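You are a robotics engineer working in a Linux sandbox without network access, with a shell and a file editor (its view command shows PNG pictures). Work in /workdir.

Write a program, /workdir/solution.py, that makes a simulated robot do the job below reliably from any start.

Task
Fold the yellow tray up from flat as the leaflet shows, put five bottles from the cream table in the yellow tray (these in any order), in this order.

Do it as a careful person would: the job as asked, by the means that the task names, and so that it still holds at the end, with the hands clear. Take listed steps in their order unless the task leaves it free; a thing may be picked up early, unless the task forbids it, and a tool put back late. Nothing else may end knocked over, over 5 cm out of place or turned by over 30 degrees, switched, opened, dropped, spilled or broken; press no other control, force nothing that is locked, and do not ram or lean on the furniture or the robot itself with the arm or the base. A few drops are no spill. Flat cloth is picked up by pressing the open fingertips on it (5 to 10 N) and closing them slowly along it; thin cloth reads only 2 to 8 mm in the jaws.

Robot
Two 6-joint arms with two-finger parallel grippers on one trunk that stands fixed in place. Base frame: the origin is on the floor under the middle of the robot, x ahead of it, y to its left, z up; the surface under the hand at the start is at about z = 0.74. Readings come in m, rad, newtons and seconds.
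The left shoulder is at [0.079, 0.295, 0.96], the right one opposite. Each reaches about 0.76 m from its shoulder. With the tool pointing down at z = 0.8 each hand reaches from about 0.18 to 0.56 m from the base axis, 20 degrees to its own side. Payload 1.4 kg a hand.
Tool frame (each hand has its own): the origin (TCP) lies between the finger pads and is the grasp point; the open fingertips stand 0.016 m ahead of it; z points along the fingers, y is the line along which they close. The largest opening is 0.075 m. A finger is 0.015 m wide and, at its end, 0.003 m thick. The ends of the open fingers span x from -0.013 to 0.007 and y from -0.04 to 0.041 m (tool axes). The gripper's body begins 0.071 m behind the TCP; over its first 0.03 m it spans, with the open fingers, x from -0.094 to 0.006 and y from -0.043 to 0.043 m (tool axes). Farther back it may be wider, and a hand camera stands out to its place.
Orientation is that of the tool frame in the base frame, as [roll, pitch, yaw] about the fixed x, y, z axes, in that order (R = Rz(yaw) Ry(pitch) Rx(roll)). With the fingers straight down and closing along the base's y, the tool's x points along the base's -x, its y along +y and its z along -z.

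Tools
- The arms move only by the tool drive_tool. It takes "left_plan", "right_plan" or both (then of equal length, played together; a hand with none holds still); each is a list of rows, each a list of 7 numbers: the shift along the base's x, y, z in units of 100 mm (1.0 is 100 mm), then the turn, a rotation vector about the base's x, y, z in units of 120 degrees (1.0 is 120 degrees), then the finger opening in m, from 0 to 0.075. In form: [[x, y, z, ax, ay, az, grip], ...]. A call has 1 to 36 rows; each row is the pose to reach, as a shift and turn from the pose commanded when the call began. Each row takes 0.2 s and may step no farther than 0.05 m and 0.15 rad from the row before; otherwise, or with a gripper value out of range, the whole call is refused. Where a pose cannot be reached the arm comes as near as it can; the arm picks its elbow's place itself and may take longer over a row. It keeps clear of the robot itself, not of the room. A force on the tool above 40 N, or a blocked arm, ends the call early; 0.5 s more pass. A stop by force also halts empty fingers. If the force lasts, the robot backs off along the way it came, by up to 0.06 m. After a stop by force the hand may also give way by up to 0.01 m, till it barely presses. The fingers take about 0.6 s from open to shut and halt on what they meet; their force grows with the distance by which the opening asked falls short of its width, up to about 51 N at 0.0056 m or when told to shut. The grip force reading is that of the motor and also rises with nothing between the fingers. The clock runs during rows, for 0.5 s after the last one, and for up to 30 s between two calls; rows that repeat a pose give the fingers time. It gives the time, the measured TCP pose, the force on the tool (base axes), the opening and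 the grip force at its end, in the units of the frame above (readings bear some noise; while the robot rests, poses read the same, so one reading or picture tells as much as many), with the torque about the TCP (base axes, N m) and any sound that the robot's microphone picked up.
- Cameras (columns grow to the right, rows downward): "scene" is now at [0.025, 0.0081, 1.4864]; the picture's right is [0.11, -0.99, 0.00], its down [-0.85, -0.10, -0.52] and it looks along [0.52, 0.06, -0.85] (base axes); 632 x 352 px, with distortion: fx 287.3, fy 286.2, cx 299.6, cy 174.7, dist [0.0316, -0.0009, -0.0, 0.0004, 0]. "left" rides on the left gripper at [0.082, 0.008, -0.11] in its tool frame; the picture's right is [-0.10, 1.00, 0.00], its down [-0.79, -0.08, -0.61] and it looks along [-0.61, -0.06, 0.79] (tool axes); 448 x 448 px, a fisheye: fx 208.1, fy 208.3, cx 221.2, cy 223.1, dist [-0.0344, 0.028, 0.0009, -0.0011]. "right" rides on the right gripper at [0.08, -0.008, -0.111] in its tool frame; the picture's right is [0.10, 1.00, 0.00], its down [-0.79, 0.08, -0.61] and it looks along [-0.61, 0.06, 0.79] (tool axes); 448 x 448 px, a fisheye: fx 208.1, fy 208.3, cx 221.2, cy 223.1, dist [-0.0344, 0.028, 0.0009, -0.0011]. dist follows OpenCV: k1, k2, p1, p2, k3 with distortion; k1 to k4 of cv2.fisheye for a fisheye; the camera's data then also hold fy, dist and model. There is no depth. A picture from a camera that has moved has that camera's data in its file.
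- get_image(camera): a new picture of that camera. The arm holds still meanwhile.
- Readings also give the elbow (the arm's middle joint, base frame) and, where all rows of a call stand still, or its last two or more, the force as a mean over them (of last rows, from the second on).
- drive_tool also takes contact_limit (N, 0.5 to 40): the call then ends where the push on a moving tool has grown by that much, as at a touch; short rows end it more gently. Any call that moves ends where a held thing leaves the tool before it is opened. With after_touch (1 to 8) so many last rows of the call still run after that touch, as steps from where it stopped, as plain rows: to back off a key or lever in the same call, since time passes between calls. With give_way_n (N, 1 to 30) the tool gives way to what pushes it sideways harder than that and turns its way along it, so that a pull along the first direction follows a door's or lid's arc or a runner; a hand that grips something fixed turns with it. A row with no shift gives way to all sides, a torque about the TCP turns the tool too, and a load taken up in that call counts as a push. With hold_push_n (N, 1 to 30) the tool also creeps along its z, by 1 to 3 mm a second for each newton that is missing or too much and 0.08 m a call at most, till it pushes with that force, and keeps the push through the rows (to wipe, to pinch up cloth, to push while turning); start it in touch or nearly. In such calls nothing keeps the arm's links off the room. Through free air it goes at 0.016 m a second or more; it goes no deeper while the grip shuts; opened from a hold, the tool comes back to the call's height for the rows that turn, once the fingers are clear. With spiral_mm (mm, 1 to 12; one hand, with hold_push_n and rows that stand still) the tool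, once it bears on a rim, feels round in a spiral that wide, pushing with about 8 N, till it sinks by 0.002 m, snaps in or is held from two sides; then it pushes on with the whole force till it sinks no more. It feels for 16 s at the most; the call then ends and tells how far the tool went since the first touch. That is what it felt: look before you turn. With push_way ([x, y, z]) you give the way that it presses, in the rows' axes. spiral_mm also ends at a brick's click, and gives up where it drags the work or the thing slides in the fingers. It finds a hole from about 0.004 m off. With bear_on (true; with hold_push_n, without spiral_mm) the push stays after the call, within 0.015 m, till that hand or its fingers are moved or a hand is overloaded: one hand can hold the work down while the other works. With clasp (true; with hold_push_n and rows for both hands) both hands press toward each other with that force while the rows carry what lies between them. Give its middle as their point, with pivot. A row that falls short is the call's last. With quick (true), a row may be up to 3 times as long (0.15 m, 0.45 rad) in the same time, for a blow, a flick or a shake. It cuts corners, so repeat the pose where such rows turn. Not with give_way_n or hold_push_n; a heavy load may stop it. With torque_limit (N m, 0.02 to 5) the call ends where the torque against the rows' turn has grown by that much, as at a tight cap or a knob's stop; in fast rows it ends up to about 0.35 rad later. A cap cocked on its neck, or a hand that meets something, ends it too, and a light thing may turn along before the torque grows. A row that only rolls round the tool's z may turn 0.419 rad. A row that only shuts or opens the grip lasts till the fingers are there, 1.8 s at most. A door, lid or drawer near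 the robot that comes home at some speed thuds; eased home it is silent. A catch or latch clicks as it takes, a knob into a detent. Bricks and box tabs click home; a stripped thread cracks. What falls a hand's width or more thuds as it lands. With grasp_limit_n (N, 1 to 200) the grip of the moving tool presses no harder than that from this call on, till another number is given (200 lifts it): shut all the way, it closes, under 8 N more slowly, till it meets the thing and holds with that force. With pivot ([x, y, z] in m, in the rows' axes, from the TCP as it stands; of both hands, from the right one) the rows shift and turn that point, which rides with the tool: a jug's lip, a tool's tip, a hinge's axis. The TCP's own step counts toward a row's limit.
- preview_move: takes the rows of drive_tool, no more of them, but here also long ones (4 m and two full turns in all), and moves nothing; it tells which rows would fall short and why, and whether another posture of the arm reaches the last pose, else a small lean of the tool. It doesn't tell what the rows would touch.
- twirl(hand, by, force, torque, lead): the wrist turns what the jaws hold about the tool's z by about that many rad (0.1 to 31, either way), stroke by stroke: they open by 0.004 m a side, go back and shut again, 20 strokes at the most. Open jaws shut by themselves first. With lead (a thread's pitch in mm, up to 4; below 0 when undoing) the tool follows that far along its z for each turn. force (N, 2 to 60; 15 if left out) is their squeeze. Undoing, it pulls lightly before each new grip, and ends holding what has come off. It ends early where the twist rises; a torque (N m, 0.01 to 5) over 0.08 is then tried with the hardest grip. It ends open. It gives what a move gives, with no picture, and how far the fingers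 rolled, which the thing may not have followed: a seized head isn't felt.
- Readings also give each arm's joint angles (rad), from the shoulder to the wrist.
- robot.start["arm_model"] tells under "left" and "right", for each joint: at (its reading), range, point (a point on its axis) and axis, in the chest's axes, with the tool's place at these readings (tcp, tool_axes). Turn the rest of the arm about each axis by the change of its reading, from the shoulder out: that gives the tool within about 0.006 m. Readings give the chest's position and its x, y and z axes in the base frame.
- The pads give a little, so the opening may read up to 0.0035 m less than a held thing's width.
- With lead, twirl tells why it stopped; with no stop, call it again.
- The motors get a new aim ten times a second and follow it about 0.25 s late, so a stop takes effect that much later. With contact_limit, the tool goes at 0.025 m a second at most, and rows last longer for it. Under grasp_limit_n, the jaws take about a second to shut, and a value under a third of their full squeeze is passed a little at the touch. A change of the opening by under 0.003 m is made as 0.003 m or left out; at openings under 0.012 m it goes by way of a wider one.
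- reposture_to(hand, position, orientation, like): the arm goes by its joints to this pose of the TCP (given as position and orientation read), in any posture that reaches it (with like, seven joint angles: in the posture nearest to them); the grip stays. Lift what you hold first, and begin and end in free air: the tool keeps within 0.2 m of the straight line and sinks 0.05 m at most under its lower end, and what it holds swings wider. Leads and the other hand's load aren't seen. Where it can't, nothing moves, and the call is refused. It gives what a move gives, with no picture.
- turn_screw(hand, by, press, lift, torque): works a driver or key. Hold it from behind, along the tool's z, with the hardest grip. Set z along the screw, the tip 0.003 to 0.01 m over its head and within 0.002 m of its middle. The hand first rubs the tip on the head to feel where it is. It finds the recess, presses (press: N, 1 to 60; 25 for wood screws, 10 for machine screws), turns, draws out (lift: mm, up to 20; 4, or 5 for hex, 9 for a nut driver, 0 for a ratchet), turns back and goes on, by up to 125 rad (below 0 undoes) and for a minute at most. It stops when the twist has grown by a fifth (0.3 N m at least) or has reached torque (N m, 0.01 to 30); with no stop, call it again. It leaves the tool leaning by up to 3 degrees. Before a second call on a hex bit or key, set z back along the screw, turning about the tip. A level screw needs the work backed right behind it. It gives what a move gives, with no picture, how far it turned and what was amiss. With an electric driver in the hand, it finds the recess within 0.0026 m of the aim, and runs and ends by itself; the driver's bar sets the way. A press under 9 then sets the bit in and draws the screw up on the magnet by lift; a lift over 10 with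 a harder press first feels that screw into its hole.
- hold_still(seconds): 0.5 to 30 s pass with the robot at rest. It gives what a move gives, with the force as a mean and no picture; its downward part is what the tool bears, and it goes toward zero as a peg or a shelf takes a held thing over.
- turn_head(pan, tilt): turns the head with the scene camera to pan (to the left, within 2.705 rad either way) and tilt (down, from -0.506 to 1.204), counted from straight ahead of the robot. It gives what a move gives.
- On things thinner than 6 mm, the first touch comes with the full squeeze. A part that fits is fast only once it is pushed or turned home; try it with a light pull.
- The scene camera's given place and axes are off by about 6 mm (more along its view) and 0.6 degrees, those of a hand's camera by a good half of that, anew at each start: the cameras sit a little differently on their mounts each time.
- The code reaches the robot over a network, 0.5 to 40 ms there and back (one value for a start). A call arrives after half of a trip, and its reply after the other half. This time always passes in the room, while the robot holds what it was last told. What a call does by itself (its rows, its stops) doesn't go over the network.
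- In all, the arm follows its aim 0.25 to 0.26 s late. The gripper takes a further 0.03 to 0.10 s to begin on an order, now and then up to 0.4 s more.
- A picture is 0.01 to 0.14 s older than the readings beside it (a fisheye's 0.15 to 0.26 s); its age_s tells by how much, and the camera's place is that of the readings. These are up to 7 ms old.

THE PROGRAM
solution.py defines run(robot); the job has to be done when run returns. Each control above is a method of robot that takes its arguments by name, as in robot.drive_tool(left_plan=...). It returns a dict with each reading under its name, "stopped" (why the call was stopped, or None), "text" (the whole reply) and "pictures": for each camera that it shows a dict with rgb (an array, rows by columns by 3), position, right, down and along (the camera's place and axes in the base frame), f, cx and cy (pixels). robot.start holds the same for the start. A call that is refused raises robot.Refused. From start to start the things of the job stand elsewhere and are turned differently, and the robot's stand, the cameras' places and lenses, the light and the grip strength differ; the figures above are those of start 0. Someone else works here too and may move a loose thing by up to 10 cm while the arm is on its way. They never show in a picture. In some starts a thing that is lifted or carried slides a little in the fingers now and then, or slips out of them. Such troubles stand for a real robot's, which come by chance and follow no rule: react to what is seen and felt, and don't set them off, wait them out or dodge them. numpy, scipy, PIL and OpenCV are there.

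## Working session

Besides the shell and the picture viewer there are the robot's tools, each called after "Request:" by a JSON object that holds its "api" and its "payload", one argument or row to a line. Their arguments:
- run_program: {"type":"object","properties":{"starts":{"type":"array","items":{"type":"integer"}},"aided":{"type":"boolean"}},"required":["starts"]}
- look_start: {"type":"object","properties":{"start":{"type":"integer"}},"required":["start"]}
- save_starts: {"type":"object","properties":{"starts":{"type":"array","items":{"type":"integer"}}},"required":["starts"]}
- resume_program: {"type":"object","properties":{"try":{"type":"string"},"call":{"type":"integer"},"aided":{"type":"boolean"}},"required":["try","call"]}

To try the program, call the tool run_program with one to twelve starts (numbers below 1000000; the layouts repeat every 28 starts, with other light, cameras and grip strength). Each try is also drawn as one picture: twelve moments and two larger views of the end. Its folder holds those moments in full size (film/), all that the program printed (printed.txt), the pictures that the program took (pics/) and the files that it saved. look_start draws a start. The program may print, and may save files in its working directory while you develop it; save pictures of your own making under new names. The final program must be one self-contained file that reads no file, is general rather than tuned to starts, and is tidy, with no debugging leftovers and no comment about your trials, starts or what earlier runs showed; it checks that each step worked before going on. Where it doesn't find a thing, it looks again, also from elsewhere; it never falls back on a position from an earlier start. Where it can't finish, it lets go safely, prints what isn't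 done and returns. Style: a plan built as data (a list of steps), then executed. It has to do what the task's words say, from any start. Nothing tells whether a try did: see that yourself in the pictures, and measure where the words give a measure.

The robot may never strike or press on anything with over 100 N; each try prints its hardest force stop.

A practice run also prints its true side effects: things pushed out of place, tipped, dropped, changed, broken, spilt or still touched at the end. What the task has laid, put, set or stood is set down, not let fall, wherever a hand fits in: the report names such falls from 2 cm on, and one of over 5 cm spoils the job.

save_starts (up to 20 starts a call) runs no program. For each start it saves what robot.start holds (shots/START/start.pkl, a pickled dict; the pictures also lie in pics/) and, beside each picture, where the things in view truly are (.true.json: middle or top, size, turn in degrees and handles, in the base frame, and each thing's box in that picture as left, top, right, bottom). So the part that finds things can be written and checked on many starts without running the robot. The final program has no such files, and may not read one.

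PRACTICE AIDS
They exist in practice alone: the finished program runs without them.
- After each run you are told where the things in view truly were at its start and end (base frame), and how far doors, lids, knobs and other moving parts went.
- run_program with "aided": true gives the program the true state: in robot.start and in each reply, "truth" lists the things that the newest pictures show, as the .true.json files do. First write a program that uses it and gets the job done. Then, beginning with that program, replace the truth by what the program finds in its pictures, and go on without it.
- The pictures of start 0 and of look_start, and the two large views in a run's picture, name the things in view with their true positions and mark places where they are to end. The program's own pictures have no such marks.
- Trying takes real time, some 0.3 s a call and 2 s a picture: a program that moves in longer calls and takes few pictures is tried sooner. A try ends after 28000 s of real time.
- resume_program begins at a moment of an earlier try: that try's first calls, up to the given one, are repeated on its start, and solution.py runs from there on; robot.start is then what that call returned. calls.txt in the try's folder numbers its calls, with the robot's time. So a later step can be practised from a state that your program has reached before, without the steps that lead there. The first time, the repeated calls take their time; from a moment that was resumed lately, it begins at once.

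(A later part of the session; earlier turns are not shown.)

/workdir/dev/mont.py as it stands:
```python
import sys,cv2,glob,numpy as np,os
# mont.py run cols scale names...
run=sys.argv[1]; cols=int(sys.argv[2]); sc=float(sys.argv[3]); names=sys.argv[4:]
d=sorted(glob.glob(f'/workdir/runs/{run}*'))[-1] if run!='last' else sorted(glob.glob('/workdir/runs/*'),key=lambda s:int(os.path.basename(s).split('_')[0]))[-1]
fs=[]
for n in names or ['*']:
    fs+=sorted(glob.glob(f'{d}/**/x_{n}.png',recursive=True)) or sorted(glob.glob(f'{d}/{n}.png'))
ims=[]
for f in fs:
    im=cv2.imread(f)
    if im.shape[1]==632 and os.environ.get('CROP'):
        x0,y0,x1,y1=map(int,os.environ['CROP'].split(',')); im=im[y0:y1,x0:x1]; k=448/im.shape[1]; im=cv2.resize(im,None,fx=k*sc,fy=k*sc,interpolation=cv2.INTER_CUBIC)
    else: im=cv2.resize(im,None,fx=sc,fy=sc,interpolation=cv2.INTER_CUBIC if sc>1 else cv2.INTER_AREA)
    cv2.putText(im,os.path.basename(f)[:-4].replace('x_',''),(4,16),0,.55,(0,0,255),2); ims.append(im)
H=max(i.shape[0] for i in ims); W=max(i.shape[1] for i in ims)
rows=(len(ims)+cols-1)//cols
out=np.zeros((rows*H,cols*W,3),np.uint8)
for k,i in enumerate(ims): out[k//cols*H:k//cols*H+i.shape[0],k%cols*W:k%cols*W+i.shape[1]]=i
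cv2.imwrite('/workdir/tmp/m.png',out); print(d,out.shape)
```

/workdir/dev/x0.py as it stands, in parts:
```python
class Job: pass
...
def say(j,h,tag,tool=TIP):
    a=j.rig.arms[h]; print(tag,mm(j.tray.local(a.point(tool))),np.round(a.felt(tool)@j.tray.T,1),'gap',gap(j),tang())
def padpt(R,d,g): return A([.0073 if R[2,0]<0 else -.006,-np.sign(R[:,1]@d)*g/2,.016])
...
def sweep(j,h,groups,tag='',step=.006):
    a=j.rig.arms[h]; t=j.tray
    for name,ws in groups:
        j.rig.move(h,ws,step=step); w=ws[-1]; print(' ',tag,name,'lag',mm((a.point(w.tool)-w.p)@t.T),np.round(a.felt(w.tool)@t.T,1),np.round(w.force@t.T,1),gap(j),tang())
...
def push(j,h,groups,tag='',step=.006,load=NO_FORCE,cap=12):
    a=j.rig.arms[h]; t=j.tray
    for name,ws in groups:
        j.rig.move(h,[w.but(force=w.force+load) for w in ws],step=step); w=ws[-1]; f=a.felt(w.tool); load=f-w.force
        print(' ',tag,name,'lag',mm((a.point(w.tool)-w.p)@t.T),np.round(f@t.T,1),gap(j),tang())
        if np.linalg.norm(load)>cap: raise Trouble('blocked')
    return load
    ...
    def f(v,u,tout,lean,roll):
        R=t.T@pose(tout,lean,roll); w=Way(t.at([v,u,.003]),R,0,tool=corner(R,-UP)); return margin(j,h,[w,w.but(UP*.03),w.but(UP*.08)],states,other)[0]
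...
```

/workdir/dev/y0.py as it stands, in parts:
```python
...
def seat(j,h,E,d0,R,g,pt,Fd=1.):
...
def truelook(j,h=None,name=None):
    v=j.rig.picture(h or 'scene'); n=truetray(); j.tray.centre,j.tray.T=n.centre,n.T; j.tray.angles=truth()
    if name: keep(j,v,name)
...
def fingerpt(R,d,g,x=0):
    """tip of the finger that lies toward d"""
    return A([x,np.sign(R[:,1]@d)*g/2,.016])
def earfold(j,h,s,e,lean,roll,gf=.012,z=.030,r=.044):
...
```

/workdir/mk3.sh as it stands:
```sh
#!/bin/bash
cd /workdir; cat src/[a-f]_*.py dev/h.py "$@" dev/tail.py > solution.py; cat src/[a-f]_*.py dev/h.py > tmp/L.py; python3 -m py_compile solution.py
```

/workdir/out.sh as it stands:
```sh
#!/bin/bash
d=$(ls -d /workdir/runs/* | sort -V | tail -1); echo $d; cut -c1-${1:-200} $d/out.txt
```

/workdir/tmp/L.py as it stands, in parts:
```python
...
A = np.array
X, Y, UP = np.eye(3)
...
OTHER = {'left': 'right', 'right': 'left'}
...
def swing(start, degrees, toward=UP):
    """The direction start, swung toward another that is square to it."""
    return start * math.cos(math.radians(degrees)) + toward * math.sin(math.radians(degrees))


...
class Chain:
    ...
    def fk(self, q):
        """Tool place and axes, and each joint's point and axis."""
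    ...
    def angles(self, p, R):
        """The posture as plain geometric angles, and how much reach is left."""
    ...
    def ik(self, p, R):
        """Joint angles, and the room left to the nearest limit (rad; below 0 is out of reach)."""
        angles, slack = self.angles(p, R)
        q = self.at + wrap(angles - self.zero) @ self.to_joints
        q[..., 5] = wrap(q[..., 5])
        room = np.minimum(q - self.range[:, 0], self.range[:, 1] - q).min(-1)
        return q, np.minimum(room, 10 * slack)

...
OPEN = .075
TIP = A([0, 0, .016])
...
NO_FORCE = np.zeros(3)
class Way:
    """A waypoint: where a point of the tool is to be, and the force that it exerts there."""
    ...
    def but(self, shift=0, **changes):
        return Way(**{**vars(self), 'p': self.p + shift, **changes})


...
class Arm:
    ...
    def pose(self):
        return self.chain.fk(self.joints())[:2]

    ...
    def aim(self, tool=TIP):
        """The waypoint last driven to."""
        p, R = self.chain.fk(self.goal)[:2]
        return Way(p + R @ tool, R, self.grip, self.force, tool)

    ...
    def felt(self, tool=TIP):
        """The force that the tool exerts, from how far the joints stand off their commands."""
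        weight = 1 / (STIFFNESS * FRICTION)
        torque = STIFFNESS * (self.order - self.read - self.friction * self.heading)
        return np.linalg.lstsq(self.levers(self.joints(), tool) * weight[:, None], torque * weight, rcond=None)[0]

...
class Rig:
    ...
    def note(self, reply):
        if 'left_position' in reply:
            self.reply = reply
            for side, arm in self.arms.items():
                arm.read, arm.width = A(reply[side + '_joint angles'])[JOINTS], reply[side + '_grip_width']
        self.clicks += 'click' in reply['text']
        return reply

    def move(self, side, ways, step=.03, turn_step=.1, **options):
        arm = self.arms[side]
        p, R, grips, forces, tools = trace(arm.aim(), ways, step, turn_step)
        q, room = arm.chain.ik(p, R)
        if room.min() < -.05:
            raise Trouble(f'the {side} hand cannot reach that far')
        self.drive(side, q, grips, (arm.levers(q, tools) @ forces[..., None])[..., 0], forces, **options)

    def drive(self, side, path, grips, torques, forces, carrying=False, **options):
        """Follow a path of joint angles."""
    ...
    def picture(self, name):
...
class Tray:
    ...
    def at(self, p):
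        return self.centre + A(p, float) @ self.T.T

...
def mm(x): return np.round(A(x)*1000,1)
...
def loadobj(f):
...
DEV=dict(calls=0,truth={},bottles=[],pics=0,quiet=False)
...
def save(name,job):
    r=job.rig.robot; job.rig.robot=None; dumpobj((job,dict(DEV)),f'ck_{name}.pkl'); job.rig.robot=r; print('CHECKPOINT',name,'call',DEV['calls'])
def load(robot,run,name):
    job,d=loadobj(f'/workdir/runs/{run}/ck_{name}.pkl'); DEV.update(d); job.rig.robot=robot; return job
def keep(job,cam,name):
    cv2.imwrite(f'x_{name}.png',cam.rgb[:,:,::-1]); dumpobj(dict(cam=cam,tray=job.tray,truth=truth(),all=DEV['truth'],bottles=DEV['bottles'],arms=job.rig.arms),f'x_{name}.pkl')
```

View /workdir/start0/pics/000_scene.png

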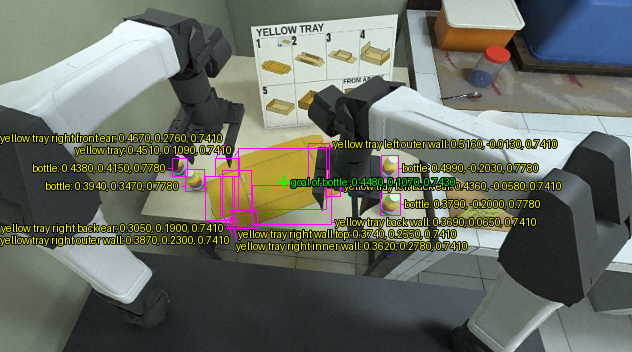

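```bash
cd /workdir; cat >> dev/y0.py <<'EOF'
def travel(j,h,w,lift=.06):
    a=j.rig.arms[h]; q,room=a.chain.ik(w.p-w.R@w.tool,w.R); n=max(2,int(abs(q-a.goal).max()/.08)); f=np.arange(1,n+1)/n
    path=a.goal+(q-a.goal)*f[:,None]; p,R=a.chain.fk(path)[:2]
    z0=min(a.chain.fk(a.goal)[0][2],p[-1,2]); need=np.maximum(0,z0+np.sin(np.pi*f)*min(lift,abs(q-a.goal).max()*.1)-p[:,2])
    path=np.clip(a.chain.ik(p+need[:,None]*UP,R)[0],a.chain.range[:,0]+.05,a.chain.range[:,1]-.05); path[-1]=q
    j.rig.drive(h,path,a.grip+(w.grip-a.grip)*f,np.zeros((n,6)),np.zeros((n,3)))
EOF
cat > dev/y1.py <<'EOF'
def run(robot):
    j=load(robot,'056_start19','held'); t=j.tray; truelook(j)
    earfold(j,'left',1,1,15,90); earfold(j,'left',-1,1,15,-90); save('ears',j)
EOF
cat > tmp/q.py <<'EOF'
exec(open('/workdir/tmp/L.py').read())
for f in('x0','x1','y0'): exec(open(f'/workdir/dev/{f}.py').read())
j,d=loadobj('/workdir/runs/056_start19/ck_held.pkl'); DEV.update(d); t=j.tray; a=j.rig.arms['left']
for roll in(90,-90,0):
  for tout in(0,15):
    for p in([-.068,.15,.03],[-.04,.11,.03],[0,.215,0],[0,.07,.05]):
        R=t.T@pose(tout,-15,roll); q,room=a.chain.ik(t.at(p)-R@TIP,R); print(roll,tout,p,np.round(np.degrees(q)),round(float(room),2))
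print(DEV['bottles'])
EOF
./mk3.sh dev/x0.py dev/x1.py dev/y0.py dev/y1.py; python3 tmp/q.py | cut -c1-600
```

```text
90 0 [-0.068, 0.15, 0.03] [  9.  25. 129.  20.  77. 117.] 0.02
90 0 [-0.04, 0.11, 0.03] [ 13.  31. 117.  24.  77. 121.] -0.05
90 0 [0, 0.215, 0] [ -6.  37. 116.  24.  75. 102.] 0.29
90 0 [0, 0.07, 0.05] [ 15.  38. 100.  34.  77. 123.] -0.09
90 15 [-0.068, 0.15, 0.03] [ 14.  18. 144.  -2.  85. 124.] -0.1
90 15 [-0.04, 0.11, 0.03] [ 18.  25. 132.   2.  87. 127.] -0.16
90 15 [0, 0.215, 0] [ -4.  30. 134.  -3.  79. 107.] 0.19
90 15 [0, 0.07, 0.05] [ 19.  30. 117.  13.  87. 129.] -0.19
-90 0 [-0.068, 0.15, 0.03] [ 22.  28. 116.  26.  78. -50.] 1.03
-90 0 [-0.04, 0.11, 0.03] [ 24.  36. 102.  32.  79. -48.] 0.98
-90 0 [0, 0.215, 0] [  7.  37. 109.  28.  76. -65.] 0.92
-90 0 [0, 0.07, 0.05] [ 24.  45.  82.  44.  79. -48.] 0.77
-90 15 [-0.068, 0.15, 0.03] [ 27.  21. 130.   8.  90. -44.] 0.79
-90 15 [-0.04, 0.11, 0.03] [ 29.  29. 117.  13.  91. -42.] 1.02
-90 15 [0, 0.215, 0] [ 11.  30. 126.   4.  84. -59.] 0.85
-90 15 [0, 0.07, 0.05] [ 29.  36.  99.  24.  91. -42.] 1.12
0 0 [-0.068, 0.15, 0.03] [ 12.  32. 112.  28.  77.  30.] 1.04
0 0 [-0.04, 0.11, 0.03] [15. 40. 99. 33. 77. 33.] 0.95
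0 0 [0, 0.215, 0] [ -1.  43. 101.  32.  76.  17.] 0.98
0 0 [0, 0.07, 0.05] [17. 48. 78. 45. 78. 35.] 0.74
0 15 [-0.068, 0.15, 0.03] [ 16.  22. 128.   9.  86.  36.] 0.81
0 15 [-0.04, 0.11, 0.03] [ 19.  30. 116.  13.  87.  38.] 1.03
0 15 [0, 0.215, 0] [  1.  33. 120.   8.  81.  22.] 0.96
0 15 [0, 0.07, 0.05] [20. 37. 98. 24. 88. 40.] 1.12
[{'name': 'bottle', 'centre': [0.46, 0.326, 0.778], 'size': [0.038, 0.038, 0.076], 'yaw': -20.0, 'tilt': 0, 'foot_top_z': [0.74, 0.816]}, {'name': 'bottle', 'centre': [0.596, 0.3, 0.778], 'size': [0.038, 0.038, 0.076], 'yaw': 58.0, 'tilt': 0, 'foot_top_z': [0.74, 0.816]}, {'name': 'bottle', 'centre': [0.374, -0.218, 0.778], 'size': [0.038, 0.038, 0.076], 'yaw': 150.0, 'tilt': 0, 'foot_top_z': [0.74, 0.816]}, {'name': 'bottle', 'centre': [0.341, 0.332, 0.778], 'size': [0.038, 0.038, 0.076], 'yaw': -94.0, 'tilt': 0, 'foot_top_z': [0.74, 0.816]}, {'name': 'bottle', 'centre': [0.428, -0.296, 0.778
```

Request:
{"api": "resume_program", "payload": {
  "try": "056_start19",
  "call": 135,
  "aided": true
}}

```text
start 19: the program ran to its end; ended at 266 s after 19 calls; force stops 0; side effects: stall tray is still touched; stall tray back is still touched; picture: runs/057_start19/film.png
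truly, at the start (base frame, m): yellow tray middle [0.431, 0.049, 0.741], turned 98.0 degrees; bottle middle [0.46, 0.326, 0.778], turned -20.0 degrees; yellow tray inside top [0.427, 0.049, 0.743], turned 98.0 degrees; bottle middle [0.596, 0.3, 0.778], turned 58.0 degrees; bottle middle [0.374, -0.218, 0.778], turned 150.0 degrees; bottle middle [0.341, 0.332, 0.778], turned -94.0 degrees; bottle middle [0.428, -0.296, 0.778], turned -58.0 degrees; yellow tray left back ear middle [0.359, -0.103, 0.741], turned to 0.0 degrees (shut 90.0, open 0.0); yellow tray right back ear middle [0.321, 0.176, 0.741], turned to 0.0 degrees (shut 90.0, open 0.0); yellow tray right wall top middle [0.408, 0.212, 0.741], turned to 0.0 degrees (shut 90.0, open 0.0); yellow tray right inner wall middle [0.405, 0.239, 0.741], turned to 0.0 degrees (shut 90.0, open 0.0); yellow tray right outer wall middle [0.412, 0.185, 0.741], turned to 0.0 degrees (shut 90.0, open 0.0); yellow tray back wall middle [0.338, 0.036, 0.741], turned to 0.0 degrees (shut 90.0, open 0.0); yellow tray left outer wall middle [0.449, -0.087, 0.741], turned to 0.0 degrees (shut 90.0, open 0.0); yellow tray left wall top middle [0.453, -0.114, 0.741], turned to 0.0 degrees (shut 90.0, open 0.0); yellow tray left inner wall middle [0.457, -0.141, 0.741], turned to 0.0 degrees (shut 90.0, open 0.0)
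truly, at the end (base frame, m): yellow tray middle [0.496, 0.042, 0.741], turned 107.0 degrees; bottle middle [0.557, 0.295, 0.778], turned 45.0 degrees; yellow tray inside top [0.492, 0.041, 0.743], turned 107.0 degrees; bottle middle [0.341, 0.332, 0.778], turned -94.0 degrees; bottle middle [0.374, -0.218, 0.778], turned 150.0 degrees; bottle middle [0.428, -0.296, 0.778], turned -58.0 degrees; bottle middle [0.46, 0.326, 0.778], turned -20.0 degrees; yellow tray back wall middle [0.429, 0.022, 0.766], turned to 88.9 degrees (shut 90.0, open 0.0); yellow tray left back ear middle [0.47, -0.113, 0.764], turned to 0.8 degrees (shut 90.0, open 0.0); yellow tray right back ear middle [0.427, 0.136, 0.765], turned to 90.0 degrees (shut 90.0, open 0.0); yellow tray left outer wall middle [0.535, -0.09, 0.742], turned to 0.4 degrees (shut 90.0, open 0.0); yellow tray right outer wall middle [0.456, 0.173, 0.742], turned to 0.2 degrees (shut 90.0, open 0.0); yellow tray right front ear middle [0.507, 0.158, 0.77], turned to 93.2 degrees (shut 90.0, open 0.0); yellow tray right wall top middle [0.449, 0.2, 0.742], turned to 0.0 degrees (shut 90.0, open 0.0); yellow tray left wall top middle [0.543, -0.116, 0.742], turned to 0.8 degrees (shut 90.0, open 0.0); yellow tray right inner wall middle [0.441, 0.225, 0.742], turned to 0.8 degrees (shut 90.0, open 0.0)
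truly, parts that move: yellow tray left back ear turns from 90 (shut) to 0 (open) degrees: 0 at the start, 0 to 0.9 on the way, 0.8 at the end; yellow tray right back ear turns from 90 (shut) to 0 (open) degrees: 0 at the start, 0 to 170.2 on the way, 90 at the end; yellow tray right wall top turns from 90 (shut) to 0 (open) degrees: 0 at the start, 0 to 0 on the way, 0 at the end; yellow tray right inner wall turns from 90 (shut) to 0 (open) degrees: 0 at the start, 0 to 0.9 on the way, 0.8 at the end; yellow tray right outer wall turns from 90 (shut) to 0 (open) degrees: 0 at the start, 0 to 0.3 on the way, 0.2 at the end; yellow tray back wall turns from 90 (shut) to 0 (open) degrees: 0 at the start, 0 to 88.9 on the way, 88.9 at the end; yellow tray left outer wall turns from 90 (shut) to 0 (open) degrees: 0 at the start, 0 to 0.7 on the way, 0.4 at the end; yellow tray left wall top turns from 90 (shut) to 0 (open) degrees: 0 at the start, 0 to 0.9 on the way, 0.8 at the end
```

```bash
cd /workdir; ./out.sh; python3 dev/mont.py last 4 .8
```

```text
/workdir/runs/057_start19
   60 lag [14.4 -2.8  4.9] [-1.5  0.5  1.5] [0. 0. 0.] 136 w+=83 w-=89 e++=46 e-+=37 i+=1 e+-=-1 e--=1 t-=1
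   100 lag [ 5.8  0.3 -1.2] [-0.6  0.4  3.6] [0. 0. 0.] 104 w+=80 w-=89 e++=116 e-+=37 i+=1 e+-=-1 e--=1 t-=1
   140 lag [-0.6  3.  -3.4] [ 0.1 -0.5  1.5] [0. 0. 0.] 93 w+=80 w-=89 e++=150 e-+=37 i+=1 e+-=-1 e--=1 t-=1
   pinch lag [-4.3  2.3 -6.2] [ 0.1 -0.3  1.7] [0. 0. 0.] 74 w+=86 w-=89 e++=172 e-+=37 i+=1 e+-=-1 e--=1 t-=1
done [ 68.6 107.   77.2] [-0.7  1.4  3.6] gap 110 w+=78 w-=89 e++=93 e-+=37 i+=1 e+-=-1 e--=1 t-=1
   60 lag [-3.  -1.2 -2.9] [ 1.1  0.1 -1.6] [0. 0. 0.] 73 w+=78 w-=89 e++=93 e-+=66 i+=1 e+-=-1 e--=1 t-=1
   100 lag [-1.5 -0.8 -1.9] [ 0.7  0.1 -0.8] [0. 0. 0.] 44 w+=78 w-=89 e++=93 e-+=98 i+=1 e+-=-1 e--=1 t-=1
   140 lag [-0.  -0.9 -1.6] [ 0.4  0.  -0.6] [0. 0. 0.] 12 w+=78 w-=89 e++=93 e-+=133 i+=1 e+-=-1 e--=1 t-=1
   pinch lag [-5.   3.7  0.2] [ 1.1 -0.8 -3. ] [0. 0. 0.] -2 w+=78 w-=89 e++=93 e-+=170 i+=1 e+-=-1 e--=1 t-=1
done [-61.8 116.3  79.1] [ 0.5  0.6 -1. ] gap 56 w+=78 w-=89 e++=93 e-+=90 i+=1 e+-=-1 e--=1 t-=1
CHECKPOINT ears call 154
cpu 0 s
/workdir/runs/057_start19 (358, 1432, 3)
```

```bash
cd /workdir; cat > dev/y2.py <<'EOF'
def flapup(j,h,e,tout,N=6.5,v=0):
    t=j.tray; a=j.rig.arms[h]; d0=e*Y; L=.102; R=t.T@pose(tout,-e*8,0); pt=padpt(R,-t.T@d0,OPEN)
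    w=seat(j,h,A([v,e*.215,0]),d0,R,OPEN,pt); d=t.T@d0; H=w.p-d*L
    def wp(th,n,r=L,lean=8,m=0): return Way(H+swing(d,th)*r,t.T@pose(tout,-e*lean,0),None,-swing(d,th)*n+swing(d,th+90)*m,pt)
    sweep(j,h,[('in',[w.but(force=-d*N-UP,rows=5),w.but(force=-d*N,rows=3)]),('3',[wp(th,N) for th in(.3,.6,1,1.5,2,3)])]+[(th,[wp(th,N,m=min(th/10,1)*1.5).but(rows=2)]) for th in(6,10,15,20,25)],step=.012)
    sweep(j,h,[(th,[wp(th,n,r,l,2).but(rows=2)]) for th,n,r,l in((30,4,.098,12),(37,2,.092,16),(45,1,.087,20),(55,0,.083,20),(65,0,.08,20),(75,0,.08,20),(85,0,.08,20),(90,0,.08,20))],step=.012)
    keep(j,j.rig.picture('scene'),'up')
    sweep(j,h,[('back',[wp(th,0,.08,20,m) for th,m in((75,1.3),(60,.6),(45,0))]+[wp(40,0,.11,20),wp(50,0,.14,20)])],step=.015); truelook(j,h,'flap')
def roll(j,h,e,tout,r=.035):
    t=j.tray; a=j.rig.arms[h]; d=e*Y; H=A([0,e*.113,.0015]); C=A([0,e*.110,.051]); th0=t.angles['outer',e]
    def W(p,lean,g,F): 
        Rl=pose(tout,-e*lean,0); return Way(t.at(p),t.T@Rl,g,t.T@F,fingerpt(Rl,-d,g))
    def up(th,F=0):
        psi=np.interp(th,[45,90],[60,75])+14; edge=H+swing(d,th)*.102+swing(d,th-90)*.003
        return W(edge-swing(d,max(psi,th))*.016,104-psi,np.interp(th,[45,90],[.01,.055]),swing(d,th+90)*F)
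    def over(ph,F=0): return W(C+swing(UP,ph,-d)*r+swing(d,ph)*.0052,np.interp(ph,[0,90],[15,0]),.06,-swing(d,ph)*F)
    w=up(th0); travel(j,h,w.but(t.T@d*.02+UP*.03)); j.rig.move(h,[w.but(t.T@d*.012)])
    l=push(j,h,[(th,[up(th).but(rows=2)]) for th in np.round(np.linspace(th0,90,6))]); keep(j,j.rig.picture('scene'),'r90')
    l=push(j,h,[(ph,[over(ph).but(rows=2)]) for ph in range(10,91,10)],load=l,cap=16); keep(j,j.rig.picture('scene'),'r180'); truelook(j,h,'h180'); save('over',j)
    l=push(j,h,[(ph,[over(ph).but(rows=2)]) for ph in range(100,141,10)],load=l,cap=16); keep(j,j.rig.picture('scene'),'r230'); truelook(j,h,'h230')
EOF
cat > dev/y1.py <<'EOF'
def run(robot):
    j=load(robot,'057_start19','ears'); t=j.tray; truelook(j)
    flapup(j,'left',1,10); save('flap',j); roll(j,'left',1,10)
EOF
./mk3.sh dev/x0.py dev/x1.py dev/y0.py dev/y2.py dev/y1.py
```

```text
(no output)
```

Request:
{"api": "resume_program", "payload": {
  "try": "057_start19",
  "call": 154,
  "aided": true
}}

```text
start 19: the program ran to its end; ended at 317 s after 53 calls; force stops 0; side effects: stall tray is still touched; stall tray back is still touched; picture: runs/058_start19/film.png
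truly, at the start (base frame, m): yellow tray middle [0.431, 0.049, 0.741], turned 98.0 degrees; bottle middle [0.46, 0.326, 0.778], turned -20.0 degrees; yellow tray inside top [0.427, 0.049, 0.743], turned 98.0 degrees; bottle middle [0.596, 0.3, 0.778], turned 58.0 degrees; bottle middle [0.374, -0.218, 0.778], turned 150.0 degrees; bottle middle [0.341, 0.332, 0.778], turned -94.0 degrees; bottle middle [0.428, -0.296, 0.778], turned -58.0 degrees; yellow tray left back ear middle [0.359, -0.103, 0.741], turned to 0.0 degrees (shut 90.0, open 0.0); yellow tray right back ear middle [0.321, 0.176, 0.741], turned to 0.0 degrees (shut 90.0, open 0.0); yellow tray right wall top middle [0.408, 0.212, 0.741], turned to 0.0 degrees (shut 90.0, open 0.0); yellow tray right inner wall middle [0.405, 0.239, 0.741], turned to 0.0 degrees (shut 90.0, open 0.0); yellow tray right outer wall middle [0.412, 0.185, 0.741], turned to 0.0 degrees (shut 90.0, open 0.0); yellow tray back wall middle [0.338, 0.036, 0.741], turned to 0.0 degrees (shut 90.0, open 0.0); yellow tray left outer wall middle [0.449, -0.087, 0.741], turned to 0.0 degrees (shut 90.0, open 0.0); yellow tray left wall top middle [0.453, -0.114, 0.741], turned to 0.0 degrees (shut 90.0, open 0.0); yellow tray left inner wall middle [0.457, -0.141, 0.741], turned to 0.0 degrees (shut 90.0, open 0.0)
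truly, at the end (base frame, m): yellow tray middle [0.499, 0.037, 0.741], turned 106.0 degrees; bottle middle [0.557, 0.295, 0.778], turned 45.0 degrees; yellow tray inside top [0.496, 0.036, 0.743], turned 106.0 degrees; bottle middle [0.341, 0.332, 0.778], turned -94.0 degrees; bottle middle [0.374, -0.218, 0.778], turned 150.0 degrees; bottle middle [0.465, 0.33, 0.778], turned -16.0 degrees; yellow tray right front ear middle [0.512, 0.153, 0.77], turned to 93.1 degrees (shut 90.0, open 0.0); yellow tray right back ear middle [0.431, 0.132, 0.765], turned to 90.0 degrees (shut 90.0, open 0.0); yellow tray right outer wall middle [0.461, 0.169, 0.742], turned to 1.1 degrees (shut 90.0, open 0.0); yellow tray back wall middle [0.433, 0.018, 0.766], turned to 88.9 degrees (shut 90.0, open 0.0); yellow tray right wall top middle [0.454, 0.196, 0.742], turned to -1.0 degrees (shut 90.0, open 0.0); yellow tray left back ear middle [0.472, -0.117, 0.764], turned to 0.8 degrees (shut 90.0, open 0.0); yellow tray right inner wall middle [0.446, 0.221, 0.742], turned to -1.1 degrees (shut 90.0, open 0.0); yellow tray left outer wall middle [0.538, -0.095, 0.742], turned to 0.4 degrees (shut 90.0, open 0.0); yellow tray left wall top middle [0.545, -0.121, 0.742], turned to 0.7 degrees (shut 90.0, open 0.0); yellow tray front wall middle [0.571, 0.058, 0.765], turned to 77.6 degrees (shut 90.0, open 0.0)
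truly, parts that move: yellow tray left back ear turns from 90 (shut) to 0 (open) degrees: 0 at the start, 0 to 0.9 on the way, 0.8 at the end; yellow tray right back ear turns from 90 (shut) to 0 (open) degrees: 0 at the start, 0 to 170.2 on the way, 90 at the end; yellow tray right wall top turns from 90 (shut) to 0 (open) degrees: 0 at the start, -1.1 to 14.3 on the way, -1 at the end; yellow tray right inner wall turns from 90 (shut) to 0 (open) degrees: 0 at the start, -1.1 to 13.1 on the way, -1.1 at the end; yellow tray right outer wall turns from 90 (shut) to 0 (open) degrees: 0 at the start, 0 to 12.6 on the way, 1.1 at the end; yellow tray back wall turns from 90 (shut) to 0 (open) degrees: 0 at the start, 0 to 88.9 on the way, 88.9 at the end; yellow tray left outer wall turns from 90 (shut) to 0 (open) degrees: 0 at the start, 0 to 0.5 on the way, 0.4 at the end; yellow tray left wall top turns from 90 (shut) to 0 (open) degrees: 0 at the start, 0 to 0.8 on the way, 0.7 at the end
```

```bash
cd /workdir; ./out.sh; CROP=200,90,400,230 python3 dev/mont.py last 3 1
```

```text
/workdir/runs/058_start19
  land [  6.2 214.6   2.7] [-0.4  1.   3.8] 93 131
  land [  1.9 220.4   1.5] [-0.4  1.   3.9] 96 134
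  land [ -0.3 221.8  -1.5] [-0.4  1.   3.8] 98 133
   in lag [ 2.4 -1.8  0.1] [-0.6 -6.1  2.4] [ 0.  -6.5  0. ] 127 w+=78 w-=89 e++=93 e-+=90 e+-=-1 e--=1 t-=1
   3 lag [ 3.  -2.9 -2.6] [-0.9 -5.9  3. ] [-0.  -6.5 -0.3] 127 w+=78 w-=89 e++=93 e-+=90 o+=2 e+-=-1 e--=1 t-=1
   6 lag [ 3.8 -2.9 -1.6] [-0.9 -6.   2.9] [ 0.  -6.6  0.2] 127 w+=78 w-=89 e++=93 e-+=90 o+=4 t+=3 i+=2 e+-=-1 e--=1 t-=1
   10 lag [ 4.5 -3.9 -0.9] [-1.1 -5.9  3.7] [-0.  -6.7  0.3] 126 w+=78 w-=89 e++=93 e-+=90 o+=6 t+=6 i+=5 e+-=-1 e--=1 t-=1
   15 lag [ 4.1 -4.8 -0.5] [-1.1 -5.8  3.4] [-0.  -6.7 -0.2] 122 w+=78 w-=89 e++=93 e-+=90 o+=8 t+=9 i+=9 e+-=-1 e--=1 t-=1
   20 lag [ 4.7 -5.9 -0.9] [-1.3 -5.5  3.7] [-0.  -6.6 -0.8] 119 w+=78 w-=89 e++=93 e-+=90 o+=10 t+=12 i+=11 e+-=-1 e--=1 t-=1
   25 lag [ 4.3 -6.4 -2.7] [-1.3 -5.2  3.7] [ 0.  -6.5 -1.4] 115 w+=78 w-=89 e++=93 e-+=90 o+=13 t+=14 i+=13 e+-=-1 e--=1 t-=1
   30 lag [  7.5 -23.2   3.1] [-1.   0.1  3.7] [-0.  -4.5 -0.3] 107 w+=78 w-=89 e++=93 e-+=90 o+=1 t+=-1 i+=-1 e+-=-1 e--=1 t-=1
   37 lag [  5.8 -20.1   2.6] [-1.   1.8  4.6] [ 0.  -2.8  0.4] 105 w+=78 w-=89 e++=93 e-+=90 o+=1 t+=-1 i+=-1 e+-=-1 e--=1 t-=1
   45 lag [  5.3 -18.3   4. ] [-0.9  2.1  4.4] [ 0.  -2.1  0.7] 98 w+=78 w-=89 e++=93 e-+=90 o+=1 t+=-1 i+=-1 e+-=-1 e--=1 t-=1
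   55 lag [  4.4 -17.5   6.4] [-0.7  2.2  3.9] [-0.  -1.6  1.1] 85 w+=78 w-=89 e++=93 e-+=90 o+=1 t+=-1 i+=-1 e+-=-1 e--=1 t-=1
   65 lag [  3.5 -17.    3.7] [-0.7  2.3  4.4] [-0.  -1.8  0.8] 72 w+=78 w-=89 e++=93 e-+=90 o+=1 t+=-1 i+=-1 e+-=-1 e--=1 t-=1
   75 lag [  2.8 -17.7   2.9] [-0.8  2.5  5.1] [-0.  -1.9  0.5] 59 w+=78 w-=89 e++=93 e-+=90 o+=1 t+=-1 i+=-1 e+-=-1 e--=1 t-=1
   85 lag [  3.  -18.1   2.7] [-0.9  2.6  5. ] [-0.  -2.   0.2] 47 w+=78 w-=89 e++=93 e-+=90 o+=1 t+=-1 i+=-1 e+-=-1 e--=1 t-=1
   90 lag [  2.  -17.7   3.3] [-0.6  2.2  4.1] [-0. -2.  0.] 41 w+=78 w-=89 e++=93 e-+=90 o+=1 t+=-1 i+=-1 e+-=-1 e--=1 t-=1
   back lag [ 0.1 -5.3 -0.6] [-0.3  1.7  2.9] [0. 0. 0.] 135 w+=78 w-=89 e++=93 e-+=90 o+=1 t+=-1 i+=-1 e+-=-1 e--=1 t-=1
CHECKPOINT flap call 180
   1.0 lag [ 41.3 -17.6  26.8] [-5.5  5.2  1.3] 212 w+=78 w-=89 e++=93 e-+=90 o+=1 t+=-1 i+=-1 e+-=-1 e--=1 t-=1
   19.0 lag [-27.6   7.7  -5.3] [-2.   4.1  3.9] 213 w+=78 w-=89 e++=93 e-+=90 o+=1 t+=-1 i+=-1 e+-=-1 e--=1
   37.0 lag [-9.   6.5 -0.2] [-0.8  2.6  3.8] 200 w+=78 w-=89 e++=93 e-+=90 o+=1 t+=-1 i+=-1 e+-=-1 e--=1
   54.0 lag [ 0.6 -2.   5.4] [-1.2  3.6  4.2] 170 w+=78 w-=89 e++=93 e-+=90 o+=1 t+=-1 i+=-1 e+-=-1 e--=1
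   72.0 lag [-2.5  2.4  6.5] [-0.8  2.8  3.6] 147 w+=78 w-=89 e++=93 e-+=90 o+=1 t+=-1 i+=-1 e+-=-1 e--=1
   90.0 lag [-2.1  2.2  3.8] [-0.7  2.7  4.7] 115 w+=78 w-=89 e++=93 e-+=90 o+=1 t+=-1 i+=-1 e+-=-1 e--=1
   10 lag [ 1.6 -0.9  8.6] [-0.8  2.5  3.4] 107 w+=78 w-=89 e++=93 e-+=90 o+=1 t+=-1 i+=-1 e+-=-1 e--=1
   20 lag [-2.7  2.8  3.3] [-0.7  2.3  4.2] 99 w+=78 w-=89 e++=93 e-+=90 o+=1 t+=-1 i+=-1 e+-=-1 e--=1
   30 lag [-0.8 -1.3  7.2] [-0.6  2.4  4.3] 90 w+=78 w-=89 e++=93 e-+=90 o+=1 t+=-1 i+=-1 e+-=-1 e--=1
   40 lag [-0.5 -0.1  8.6] [-0.7  2.4  4.6] 84 w+=78 w-=89 e++=93 e-+=90 o+=1 t+=-1 i+=-1 e+-=-1 e--=1
   50 lag [-0.   0.5  8.4] [-0.6  1.9  4.1] 76 w+=78 w-=89 e++=93 e-+=90 o+=1 t+=-1 i+=-1 e+-=-1 e--=1
   60 lag [-0.5 -0.9  8.2] [-0.4  1.6  3.1] 68 w+=78 w-=89 e++=93 e-+=90 o+=1 t+=-1 i+=-1 e+-=-1 e--=1
   70 lag [-0.9 -0.8  6.5] [-0.2  1.2  2.5] 61 w+=78 w-=89 e++=93 e-+=90 o+=1 t+=-1 i+=-1 e+-=-1 e--=1
   80 lag [-1.2 -1.8  4.3] [-0.4  1.8  4.5] 54 w+=78 w-=89 e++=93 e-+=90 o+=1 t+=-1 i+=-1 e+-=-1 e--=1
   90 lag [ 1.5 -1.7 10.3] [-0.4  1.5  3.3] 53 w+=78 w-=89 e++=93 e-+=90 o+=1 t+=-1 i+=-1 e+-=-1 e--=1
CHECKPOINT over call 200
   100 lag [-0.  -0.9  5.4] [-0.9  1.9  5.3] 50 w+=78 w-=89 e++=93 e-+=90 o+=1 t+=-1 i+=-1 e+-=-1 e--=1
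   110 lag [ 0.8 -0.9 11.1] [-1.   1.5  4.4] 51 w+=78 w-=89 e++=93 e-+=90 o+=1 t+=-1 i+=-1 e+-=-1 e--=1
   120 lag [-0.9 -0.8  9. ] [-0.8  1.2  3.9] 52 w+=78 w-=89 e++=93 e-+=90 o+=1 t+=-1 i+=-1 e+-=-1 e--=1
   130 lag [ 0.4 -2.   8. ] [-0.8  0.9  3. ] 55 w+=78 w-=89 e++=93 e-+=90 o+=1 t+=-1 i+=-1 e+-=-1 e--=1
   140 lag [-0.3 -2.3  5.5] [-0.9  1.1  3.7] 59 w+=78 w-=89 e++=93 e-+=90 o+=1 t+=-1 i+=-1 e+-=-1 e--=1
cpu 1 s
/workdir/runs/058_start19 (1344, 1344, 3)
```

```bash
cd /workdir
cat >> dev/y2.py <<'EOF'
def sync(j,h):
    a=j.rig.arms[h]; p,R=a.chain.fk(a.order)[:2]; f0=a.felt(); r0=a.read
    print('fk err',mm(a.chain.fk(a.read)[0]-j.rig.reply[h+'_position']),j.rig.reply['time'])
    j.rig.note(j.rig.robot.reposture_to(hand=h,position=p.tolist(),orientation=Rotation.from_matrix(R).as_euler('xyz').tolist(),like=np.insert(a.order,2,0).tolist()))
    print('sync',np.round(f0,1),np.round(a.felt(),1),mm(a.read-r0),j.rig.reply['time'])
def flapup(j,h,e,tout,v=-.03,lift=.028,lean=30):
    t=j.tray; a=j.rig.arms[h]; o=OTHER[h]; b=j.rig.arms[o]; d=e*Y; H=A([v,e*.113,.0015]); L=.102; Rl=pose(tout,-e*lean,0); R=t.T@Rl; pt=padpt(R,-t.T@d,OPEN); psi=90-lean
    def wp(th,m,n=0,f=0): return Way(t.at(H+swing(d,th)*L+swing(d,th-90)*.0015-swing(d,max(psi,th))*m),R,OPEN,t.T@(-d*n+swing(d,th+90)*f),pt)
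    w=wp(10,.014); travel(j,h,w.but(t.T@d*.015+UP*.05)); sync(j,h); j.rig.move(h,[w.but(t.T@d*.015)],step=.015); say(j,h,'ready',pt)
    held=b.aim(); j.rig.move(o,[held.but(force=NO_FORCE,rows=2),held.but(UP*lift,force=NO_FORCE,rows=4)]); keep(j,j.rig.picture('scene'),'lift'); say(j,o,'lifted'); print(DEV['truth'][''],DEV['truth']['right inner wall'])
    sweep(j,h,[('in',[w.but(rows=3),wp(10,.014,2).but(rows=2)]),('up',[wp(15,.014,2.5,1),wp(22,.014,2.5,1)])]); keep(j,j.rig.picture(h),'under')
    j.rig.move(o,[held.but(force=NO_FORCE,rows=4),held.but(rows=3)]); say(j,o,'down')
    sweep(j,h,[(th,[wp(th,m,n,2).but(rows=2)]) for th,m,n in((25,.015,2),(35,.018,1),(45,.02,.5),(55,.022,0),(65,.022,0),(75,.022,0),(85,.022,0),(90,.022,0))],step=.012)
    keep(j,j.rig.picture('scene'),'up')
    sweep(j,h,[('back',[wp(th,.022,0,m) for th,m in((75,1.3),(60,.6),(45,0))]+[wp(40,.01).but(t.T@d*.015),wp(50,-.02).but(t.T@d*.02)])],step=.015); truelook(j,h,'flap')
EOF
./mk3.sh dev/x0.py dev/x1.py dev/y0.py dev/y2.py dev/y1.py
```

```text
(no output)
```

Request:
{"api": "resume_program", "payload": {
  "try": "057_start19",
  "call": 154,
  "aided": true
}}

```text
start 19: the program ran to its end; ended at 292 s after 24 calls; force stops 0; side effects: stall tray is still touched; stall tray back is still touched; stall tray right inner is still touched; picture: runs/059_start19/film.png
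truly, at the start (base frame, m): yellow tray middle [0.431, 0.049, 0.741], turned 98.0 degrees; bottle middle [0.46, 0.326, 0.778], turned -20.0 degrees; yellow tray inside top [0.427, 0.049, 0.743], turned 98.0 degrees; bottle middle [0.596, 0.3, 0.778], turned 58.0 degrees; bottle middle [0.374, -0.218, 0.778], turned 150.0 degrees; bottle middle [0.341, 0.332, 0.778], turned -94.0 degrees; bottle middle [0.428, -0.296, 0.778], turned -58.0 degrees; yellow tray left back ear middle [0.359, -0.103, 0.741], turned to 0.0 degrees (shut 90.0, open 0.0); yellow tray right back ear middle [0.321, 0.176, 0.741], turned to 0.0 degrees (shut 90.0, open 0.0); yellow tray right wall top middle [0.408, 0.212, 0.741], turned to 0.0 degrees (shut 90.0, open 0.0); yellow tray right inner wall middle [0.405, 0.239, 0.741], turned to 0.0 degrees (shut 90.0, open 0.0); yellow tray right outer wall middle [0.412, 0.185, 0.741], turned to 0.0 degrees (shut 90.0, open 0.0); yellow tray back wall middle [0.338, 0.036, 0.741], turned to 0.0 degrees (shut 90.0, open 0.0); yellow tray left outer wall middle [0.449, -0.087, 0.741], turned to 0.0 degrees (shut 90.0, open 0.0); yellow tray left wall top middle [0.453, -0.114, 0.741], turned to 0.0 degrees (shut 90.0, open 0.0); yellow tray left inner wall middle [0.457, -0.141, 0.741], turned to 0.0 degrees (shut 90.0, open 0.0)
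truly, at the end (base frame, m): yellow tray middle [0.5, 0.042, 0.741], turned 108.0 degrees; bottle middle [0.557, 0.295, 0.778], turned 45.0 degrees; yellow tray inside top [0.496, 0.041, 0.743], turned 108.0 degrees; bottle middle [0.502, 0.372, 0.778], turned -4.0 degrees; bottle middle [0.374, -0.218, 0.778], turned 150.0 degrees; bottle middle [0.341, 0.332, 0.778], turned -94.0 degrees; bottle middle [0.428, -0.296, 0.778], turned -58.0 degrees; yellow tray right inner wall middle [0.442, 0.225, 0.742], turned to 0.0 degrees (shut 90.0, open 0.0); yellow tray right wall top middle [0.45, 0.199, 0.742], turned to -0.2 degrees (shut 90.0, open 0.0); yellow tray back wall middle [0.433, 0.021, 0.766], turned to 87.4 degrees (shut 90.0, open 0.0); yellow tray left back ear middle [0.477, -0.113, 0.764], turned to 0.8 degrees (shut 90.0, open 0.0); yellow tray right outer wall middle [0.459, 0.173, 0.742], turned to 0.1 degrees (shut 90.0, open 0.0); yellow tray left outer wall middle [0.542, -0.089, 0.742], turned to 0.4 degrees (shut 90.0, open 0.0); yellow tray right front ear middle [0.509, 0.158, 0.77], turned to 93.1 degrees (shut 90.0, open 0.0); yellow tray left wall top middle [0.55, -0.115, 0.742], turned to 0.8 degrees (shut 90.0, open 0.0); yellow tray right back ear middle [0.429, 0.135, 0.766], turned to 90.0 degrees (shut 90.0, open 0.0)
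truly, parts that move: yellow tray left back ear turns from 90 (shut) to 0 (open) degrees: 0 at the start, 0 to 0.8 on the way, 0.8 at the end; yellow tray right back ear turns from 90 (shut) to 0 (open) degrees: 0 at the start, 0 to 90 on the way, 90 at the end; yellow tray right wall top turns from 90 (shut) to 0 (open) degrees: 0 at the start, -1 to 0 on the way, -0.2 at the end; yellow tray right inner wall turns from 90 (shut) to 0 (open) degrees: 0 at the start, -0.3 to 0.8 on the way, 0 at the end; yellow tray right outer wall turns from 90 (shut) to 0 (open) degrees: 0 at the start, 0 to 0.5 on the way, 0.1 at the end; yellow tray back wall turns from 90 (shut) to 0 (open) degrees: 0 at the start, 0 to 88.9 on the way, 87.4 at the end; yellow tray left outer wall turns from 90 (shut) to 0 (open) degrees: 0 at the start, 0 to 0.4 on the way, 0.4 at the end; yellow tray left wall top turns from 90 (shut) to 0 (open) degrees: 0 at the start, 0 to 0.8 on the way, 0.8 at the end
```

```bash
cd /workdir; ./out.sh 260| sed 's/ e+-=-1 e--=1//; s/ t-=1//'; CROP=200,90,400,230 python3 dev/mont.py last 3 .8
```

```text
/workdir/runs/059_start19
fk err [-0.2  0.  -0.1] 269.8
sync [-2.1  2.9  3.8] [-0.9  1.1  1.4] [-10.   7.   0.  14.  -2.  -7.] 270.6
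ready [ -9.9 215.5  21.8] [-0.8 -0.6 -4.5] gap 155 w+=78 w-=89 e++=93 e-+=90 i+=1
lifted [-69.3 -61.6  30.8] [-0.1 -0.5  0.9] gap 161 w+=78 w-=76 e++=93 e-+=90 i+=1
{'name': 'yellow tray', 'centre': [0.498, 0.042, 0.755], 'size': [0.226, 0.138, 0.003], 'yaw': 107.0, 'tilt': 12, 'foot_top_z': [0.74, 0.771]} {'name': 'yellow tray right inner wall', 'centre': [0.442, 0.225, 0.756], 'handles': [[0.437, 0.24, 0.756]], 'moves':
   in lag [ 19.1 -15.8  13.1] [-1.5  0.7  0.6] [ 0. -2.  0.] 138 w+=78 w-=76 e++=93 e-+=90 t+=-1
   up lag [  3.3 -13.7   6.1] [-0.3  0.6  2.5] [ 0.  -2.9  0.9] 130 w+=78 w-=76 e++=93 e-+=90 t+=-1
down [-66.5 -63.3   4.4] [ -0.3  -0.1 -11.5] gap 124 w+=78 w-=88 e++=93 e-+=90
   25 lag [  5.4 -13.7   9. ] [-0.1 -0.4  0.7] [ 0.  -2.8  1.8] 121 w+=78 w-=88 e++=93 e-+=90
   35 lag [  3.5 -13.    6.7] [-0.3  0.8  1.6] [ 0.  -2.1  1.6] 111 w+=78 w-=88 e++=93 e-+=90
   45 lag [  2.8 -12.6   8.1] [ 0.2  0.  -0. ] [ 0.  -1.9  1.4] 100 w+=78 w-=88 e++=93 e-+=90
   55 lag [  1.8 -12.    5.7] [0.  0.8 0.9] [-0.  -1.6  1.1] 87 w+=78 w-=88 e++=93 e-+=90
   65 lag [  1.9 -11.    5.8] [0.  0.3 0.4] [ 0.  -1.8  0.8] 74 w+=78 w-=88 e++=93 e-+=90
   75 lag [  1.6 -11.6   5.4] [ 0.2 -0.  -0. ] [-0.  -1.9  0.5] 61 w+=78 w-=88 e++=93 e-+=90
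   85 lag [  1.4 -11.    4.2] [-0.   0.2  0.5] [-0.  -2.   0.2] 48 w+=78 w-=88 e++=93 e-+=90
   90 lag [  0.7 -10.2   3.9] [0.  0.1 0.1] [ 0. -2.  0.] 42 w+=78 w-=88 e++=93 e-+=90
   back lag [-0.1 -1.7 -0. ] [-0.1  0.8  1.1] [0. 0. 0.] 144 w+=78 w-=88 e++=93 e-+=90
CHECKPOINT flap call 175
   0.0 lag [28.3  1.4 26.2] [  0.7  -6.9 -13.1] 228 w+=78 w-=87 e++=93 e-+=90
Traceback (most recent call last):
  File "solution.py", line 1010, in run
    try: _run(Spy(robot))
         ~~~~^^^^^^^^^^^^
  File "solution.py", line 1005, in run
    flapup(j,'left',1,10); save('flap',j); roll(j,'left',1,10)
                                           ~~~~^^^^^^^^^^^^^^^
  File "solution.py", line 985, in roll
    l=push(j,h,[(th,[up(th).but(rows=2)]) for th in np.round(np.linspace(th0,90,6))]); keep(j,j.rig.picture('scene'),'r90')
  File "solution.py", line 725, in push
    if np.linalg.norm(load)>cap: raise Trouble('blocked')
                                 ^^^^^^^^^^^^^^^^^^^^^^^^
<run_path>.Trouble: blocked

cpu 0 s
/workdir/runs/059_start19 (716, 1074, 3)
```

```bash
cd /workdir; python3 - <<'EOF'
s=open('dev/y2.py').read()
s=s.replace("sweep(j,h,[('in',[w.but(rows=3),wp(10,.014,2).but(rows=2)]),('up',[wp(15,.014,2.5,1),wp(22,.014,2.5,1)])]); keep(j,j.rig.picture(h),'under')",
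"sweep(j,h,[('in',[w.but(rows=3),w.but(-t.T@d*.003,rows=2)]),('in2',[wp(10,.014,2.5).but(rows=3)]),('up',[wp(15,.014,2.5,1),wp(22,.014,2.5,1)])]); keep(j,j.rig.picture(h),'under')")
s=s.replace("; print(DEV['truth'][''],DEV['truth']['right inner wall'])","")
s=s.replace("w=up(th0); travel","assert th0>20; w=up(th0); travel")
open('dev/y2.py','w').write(s)
EOF
cat > dev/y1.py <<'EOF'
def run(robot):
    j=load(robot,'059_start19','flap'); t=j.tray; truelook(j)
    flapup(j,'left',1,10); save('flap',j); roll(j,'left',1,10)
EOF
./mk3.sh dev/x0.py dev/x1.py dev/y0.py dev/y2.py dev/y1.py
```

```text
(no output)
```

Request:
{"api": "resume_program", "payload": {
  "try": "059_start19",
  "call": 175,
  "aided": true
}}

```text
start 19: the program ran to its end; ended at 310 s after 22 calls; force stops 0; side effects: stall tray is still touched; stall tray back is still touched; picture: runs/060_start19/film.png
truly, at the start (base frame, m): yellow tray middle [0.431, 0.049, 0.741], turned 98.0 degrees; bottle middle [0.46, 0.326, 0.778], turned -20.0 degrees; yellow tray inside top [0.427, 0.049, 0.743], turned 98.0 degrees; bottle middle [0.596, 0.3, 0.778], turned 58.0 degrees; bottle middle [0.374, -0.218, 0.778], turned 150.0 degrees; bottle middle [0.341, 0.332, 0.778], turned -94.0 degrees; bottle middle [0.428, -0.296, 0.778], turned -58.0 degrees; yellow tray left back ear middle [0.359, -0.103, 0.741], turned to 0.0 degrees (shut 90.0, open 0.0); yellow tray right back ear middle [0.321, 0.176, 0.741], turned to 0.0 degrees (shut 90.0, open 0.0); yellow tray right wall top middle [0.408, 0.212, 0.741], turned to 0.0 degrees (shut 90.0, open 0.0); yellow tray right inner wall middle [0.405, 0.239, 0.741], turned to 0.0 degrees (shut 90.0, open 0.0);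 yellow tray right outer wall middle [0.412, 0.185, 0.741], turned to 0.0 degrees (shut 90.0, open 0.0); yellow tray back wall middle [0.338, 0.036, 0.741], turned to 0.0 degrees (shut 90.0, open 0.0); yellow tray left outer wall middle [0.449, -0.087, 0.741], turned to 0.0 degrees (shut 90.0, open 0.0); yellow tray left wall top middle [0.453, -0.114, 0.741], turned to 0.0 degrees (shut 90.0, open 0.0); yellow tray left inner wall middle [0.457, -0.141, 0.741], turned to 0.0 degrees (shut 90.0, open 0.0)
truly, at the end (base frame, m): yellow tray middle [0.505, 0.037, 0.741], turned 107.0 degrees; bottle middle [0.557, 0.295, 0.778], turned 45.0 degrees; yellow tray inside top [0.501, 0.036, 0.743], turned 107.0 degrees; bottle middle [0.49, 0.333, 0.778], turned -7.0 degrees; bottle middle [0.374, -0.218, 0.778], turned 150.0 degrees; bottle middle [0.341, 0.332, 0.778], turned -94.0 degrees; bottle middle [0.428, -0.296, 0.778], turned -58.0 degrees; yellow tray back wall middle [0.438, 0.017, 0.766], turned to 87.0 degrees (shut 90.0, open 0.0); yellow tray left back ear middle [0.479, -0.118, 0.764], turned to 0.8 degrees (shut 90.0, open 0.0); yellow tray left outer wall middle [0.545, -0.094, 0.742], turned to 0.4 degrees (shut 90.0, open 0.0); yellow tray left wall top middle [0.553, -0.121, 0.742], turned to 0.7 degrees (shut 90.0, open 0.0); yellow tray right inner wall middle [0.449, 0.221, 0.743], turned to 0.1 degrees (shut 90.0, open 0.0); yellow tray right back ear middle [0.435, 0.131, 0.766], turned to 89.9 degrees (shut 90.0, open 0.0); yellow tray right wall top middle [0.457, 0.195, 0.742], turned to -0.0 degrees (shut 90.0, open 0.0); yellow tray right outer wall middle [0.465, 0.169, 0.742], turned to 1.0 degrees (shut 90.0, open 0.0); yellow tray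 left inner wall middle [0.56, -0.146, 0.742], turned to 0.0 degrees (shut 90.0, open 0.0)
truly, parts that move: yellow tray left back ear turns from 90 (shut) to 0 (open) degrees: 0 at the start, 0 to 0.8 on the way, 0.8 at the end; yellow tray right back ear turns from 90 (shut) to 0 (open) degrees: 0 at the start, 0 to 90 on the way, 89.9 at the end; yellow tray right wall top turns from 90 (shut) to 0 (open) degrees: 0 at the start, -1 to 0 on the way, -0 at the end; yellow tray right inner wall turns from 90 (shut) to 0 (open) degrees: 0 at the start, -0.5 to 0.8 on the way, 0.1 at the end; yellow tray right outer wall turns from 90 (shut) to 0 (open) degrees: 0 at the start, -2.3 to 2.4 on the way, 1 at the end; yellow tray back wall turns from 90 (shut) to 0 (open) degrees: 0 at the start, 0 to 88.9 on the way, 87 at the end; yellow tray left outer wall turns from 90 (shut) to 0 (open) degrees: 0 at the start, 0 to 0.4 on the way, 0.4 at the end; yellow tray left wall top turns from 90 (shut) to 0 (open) degrees: 0 at the start, 0 to 0.8 on the way, 0.7 at the end
```

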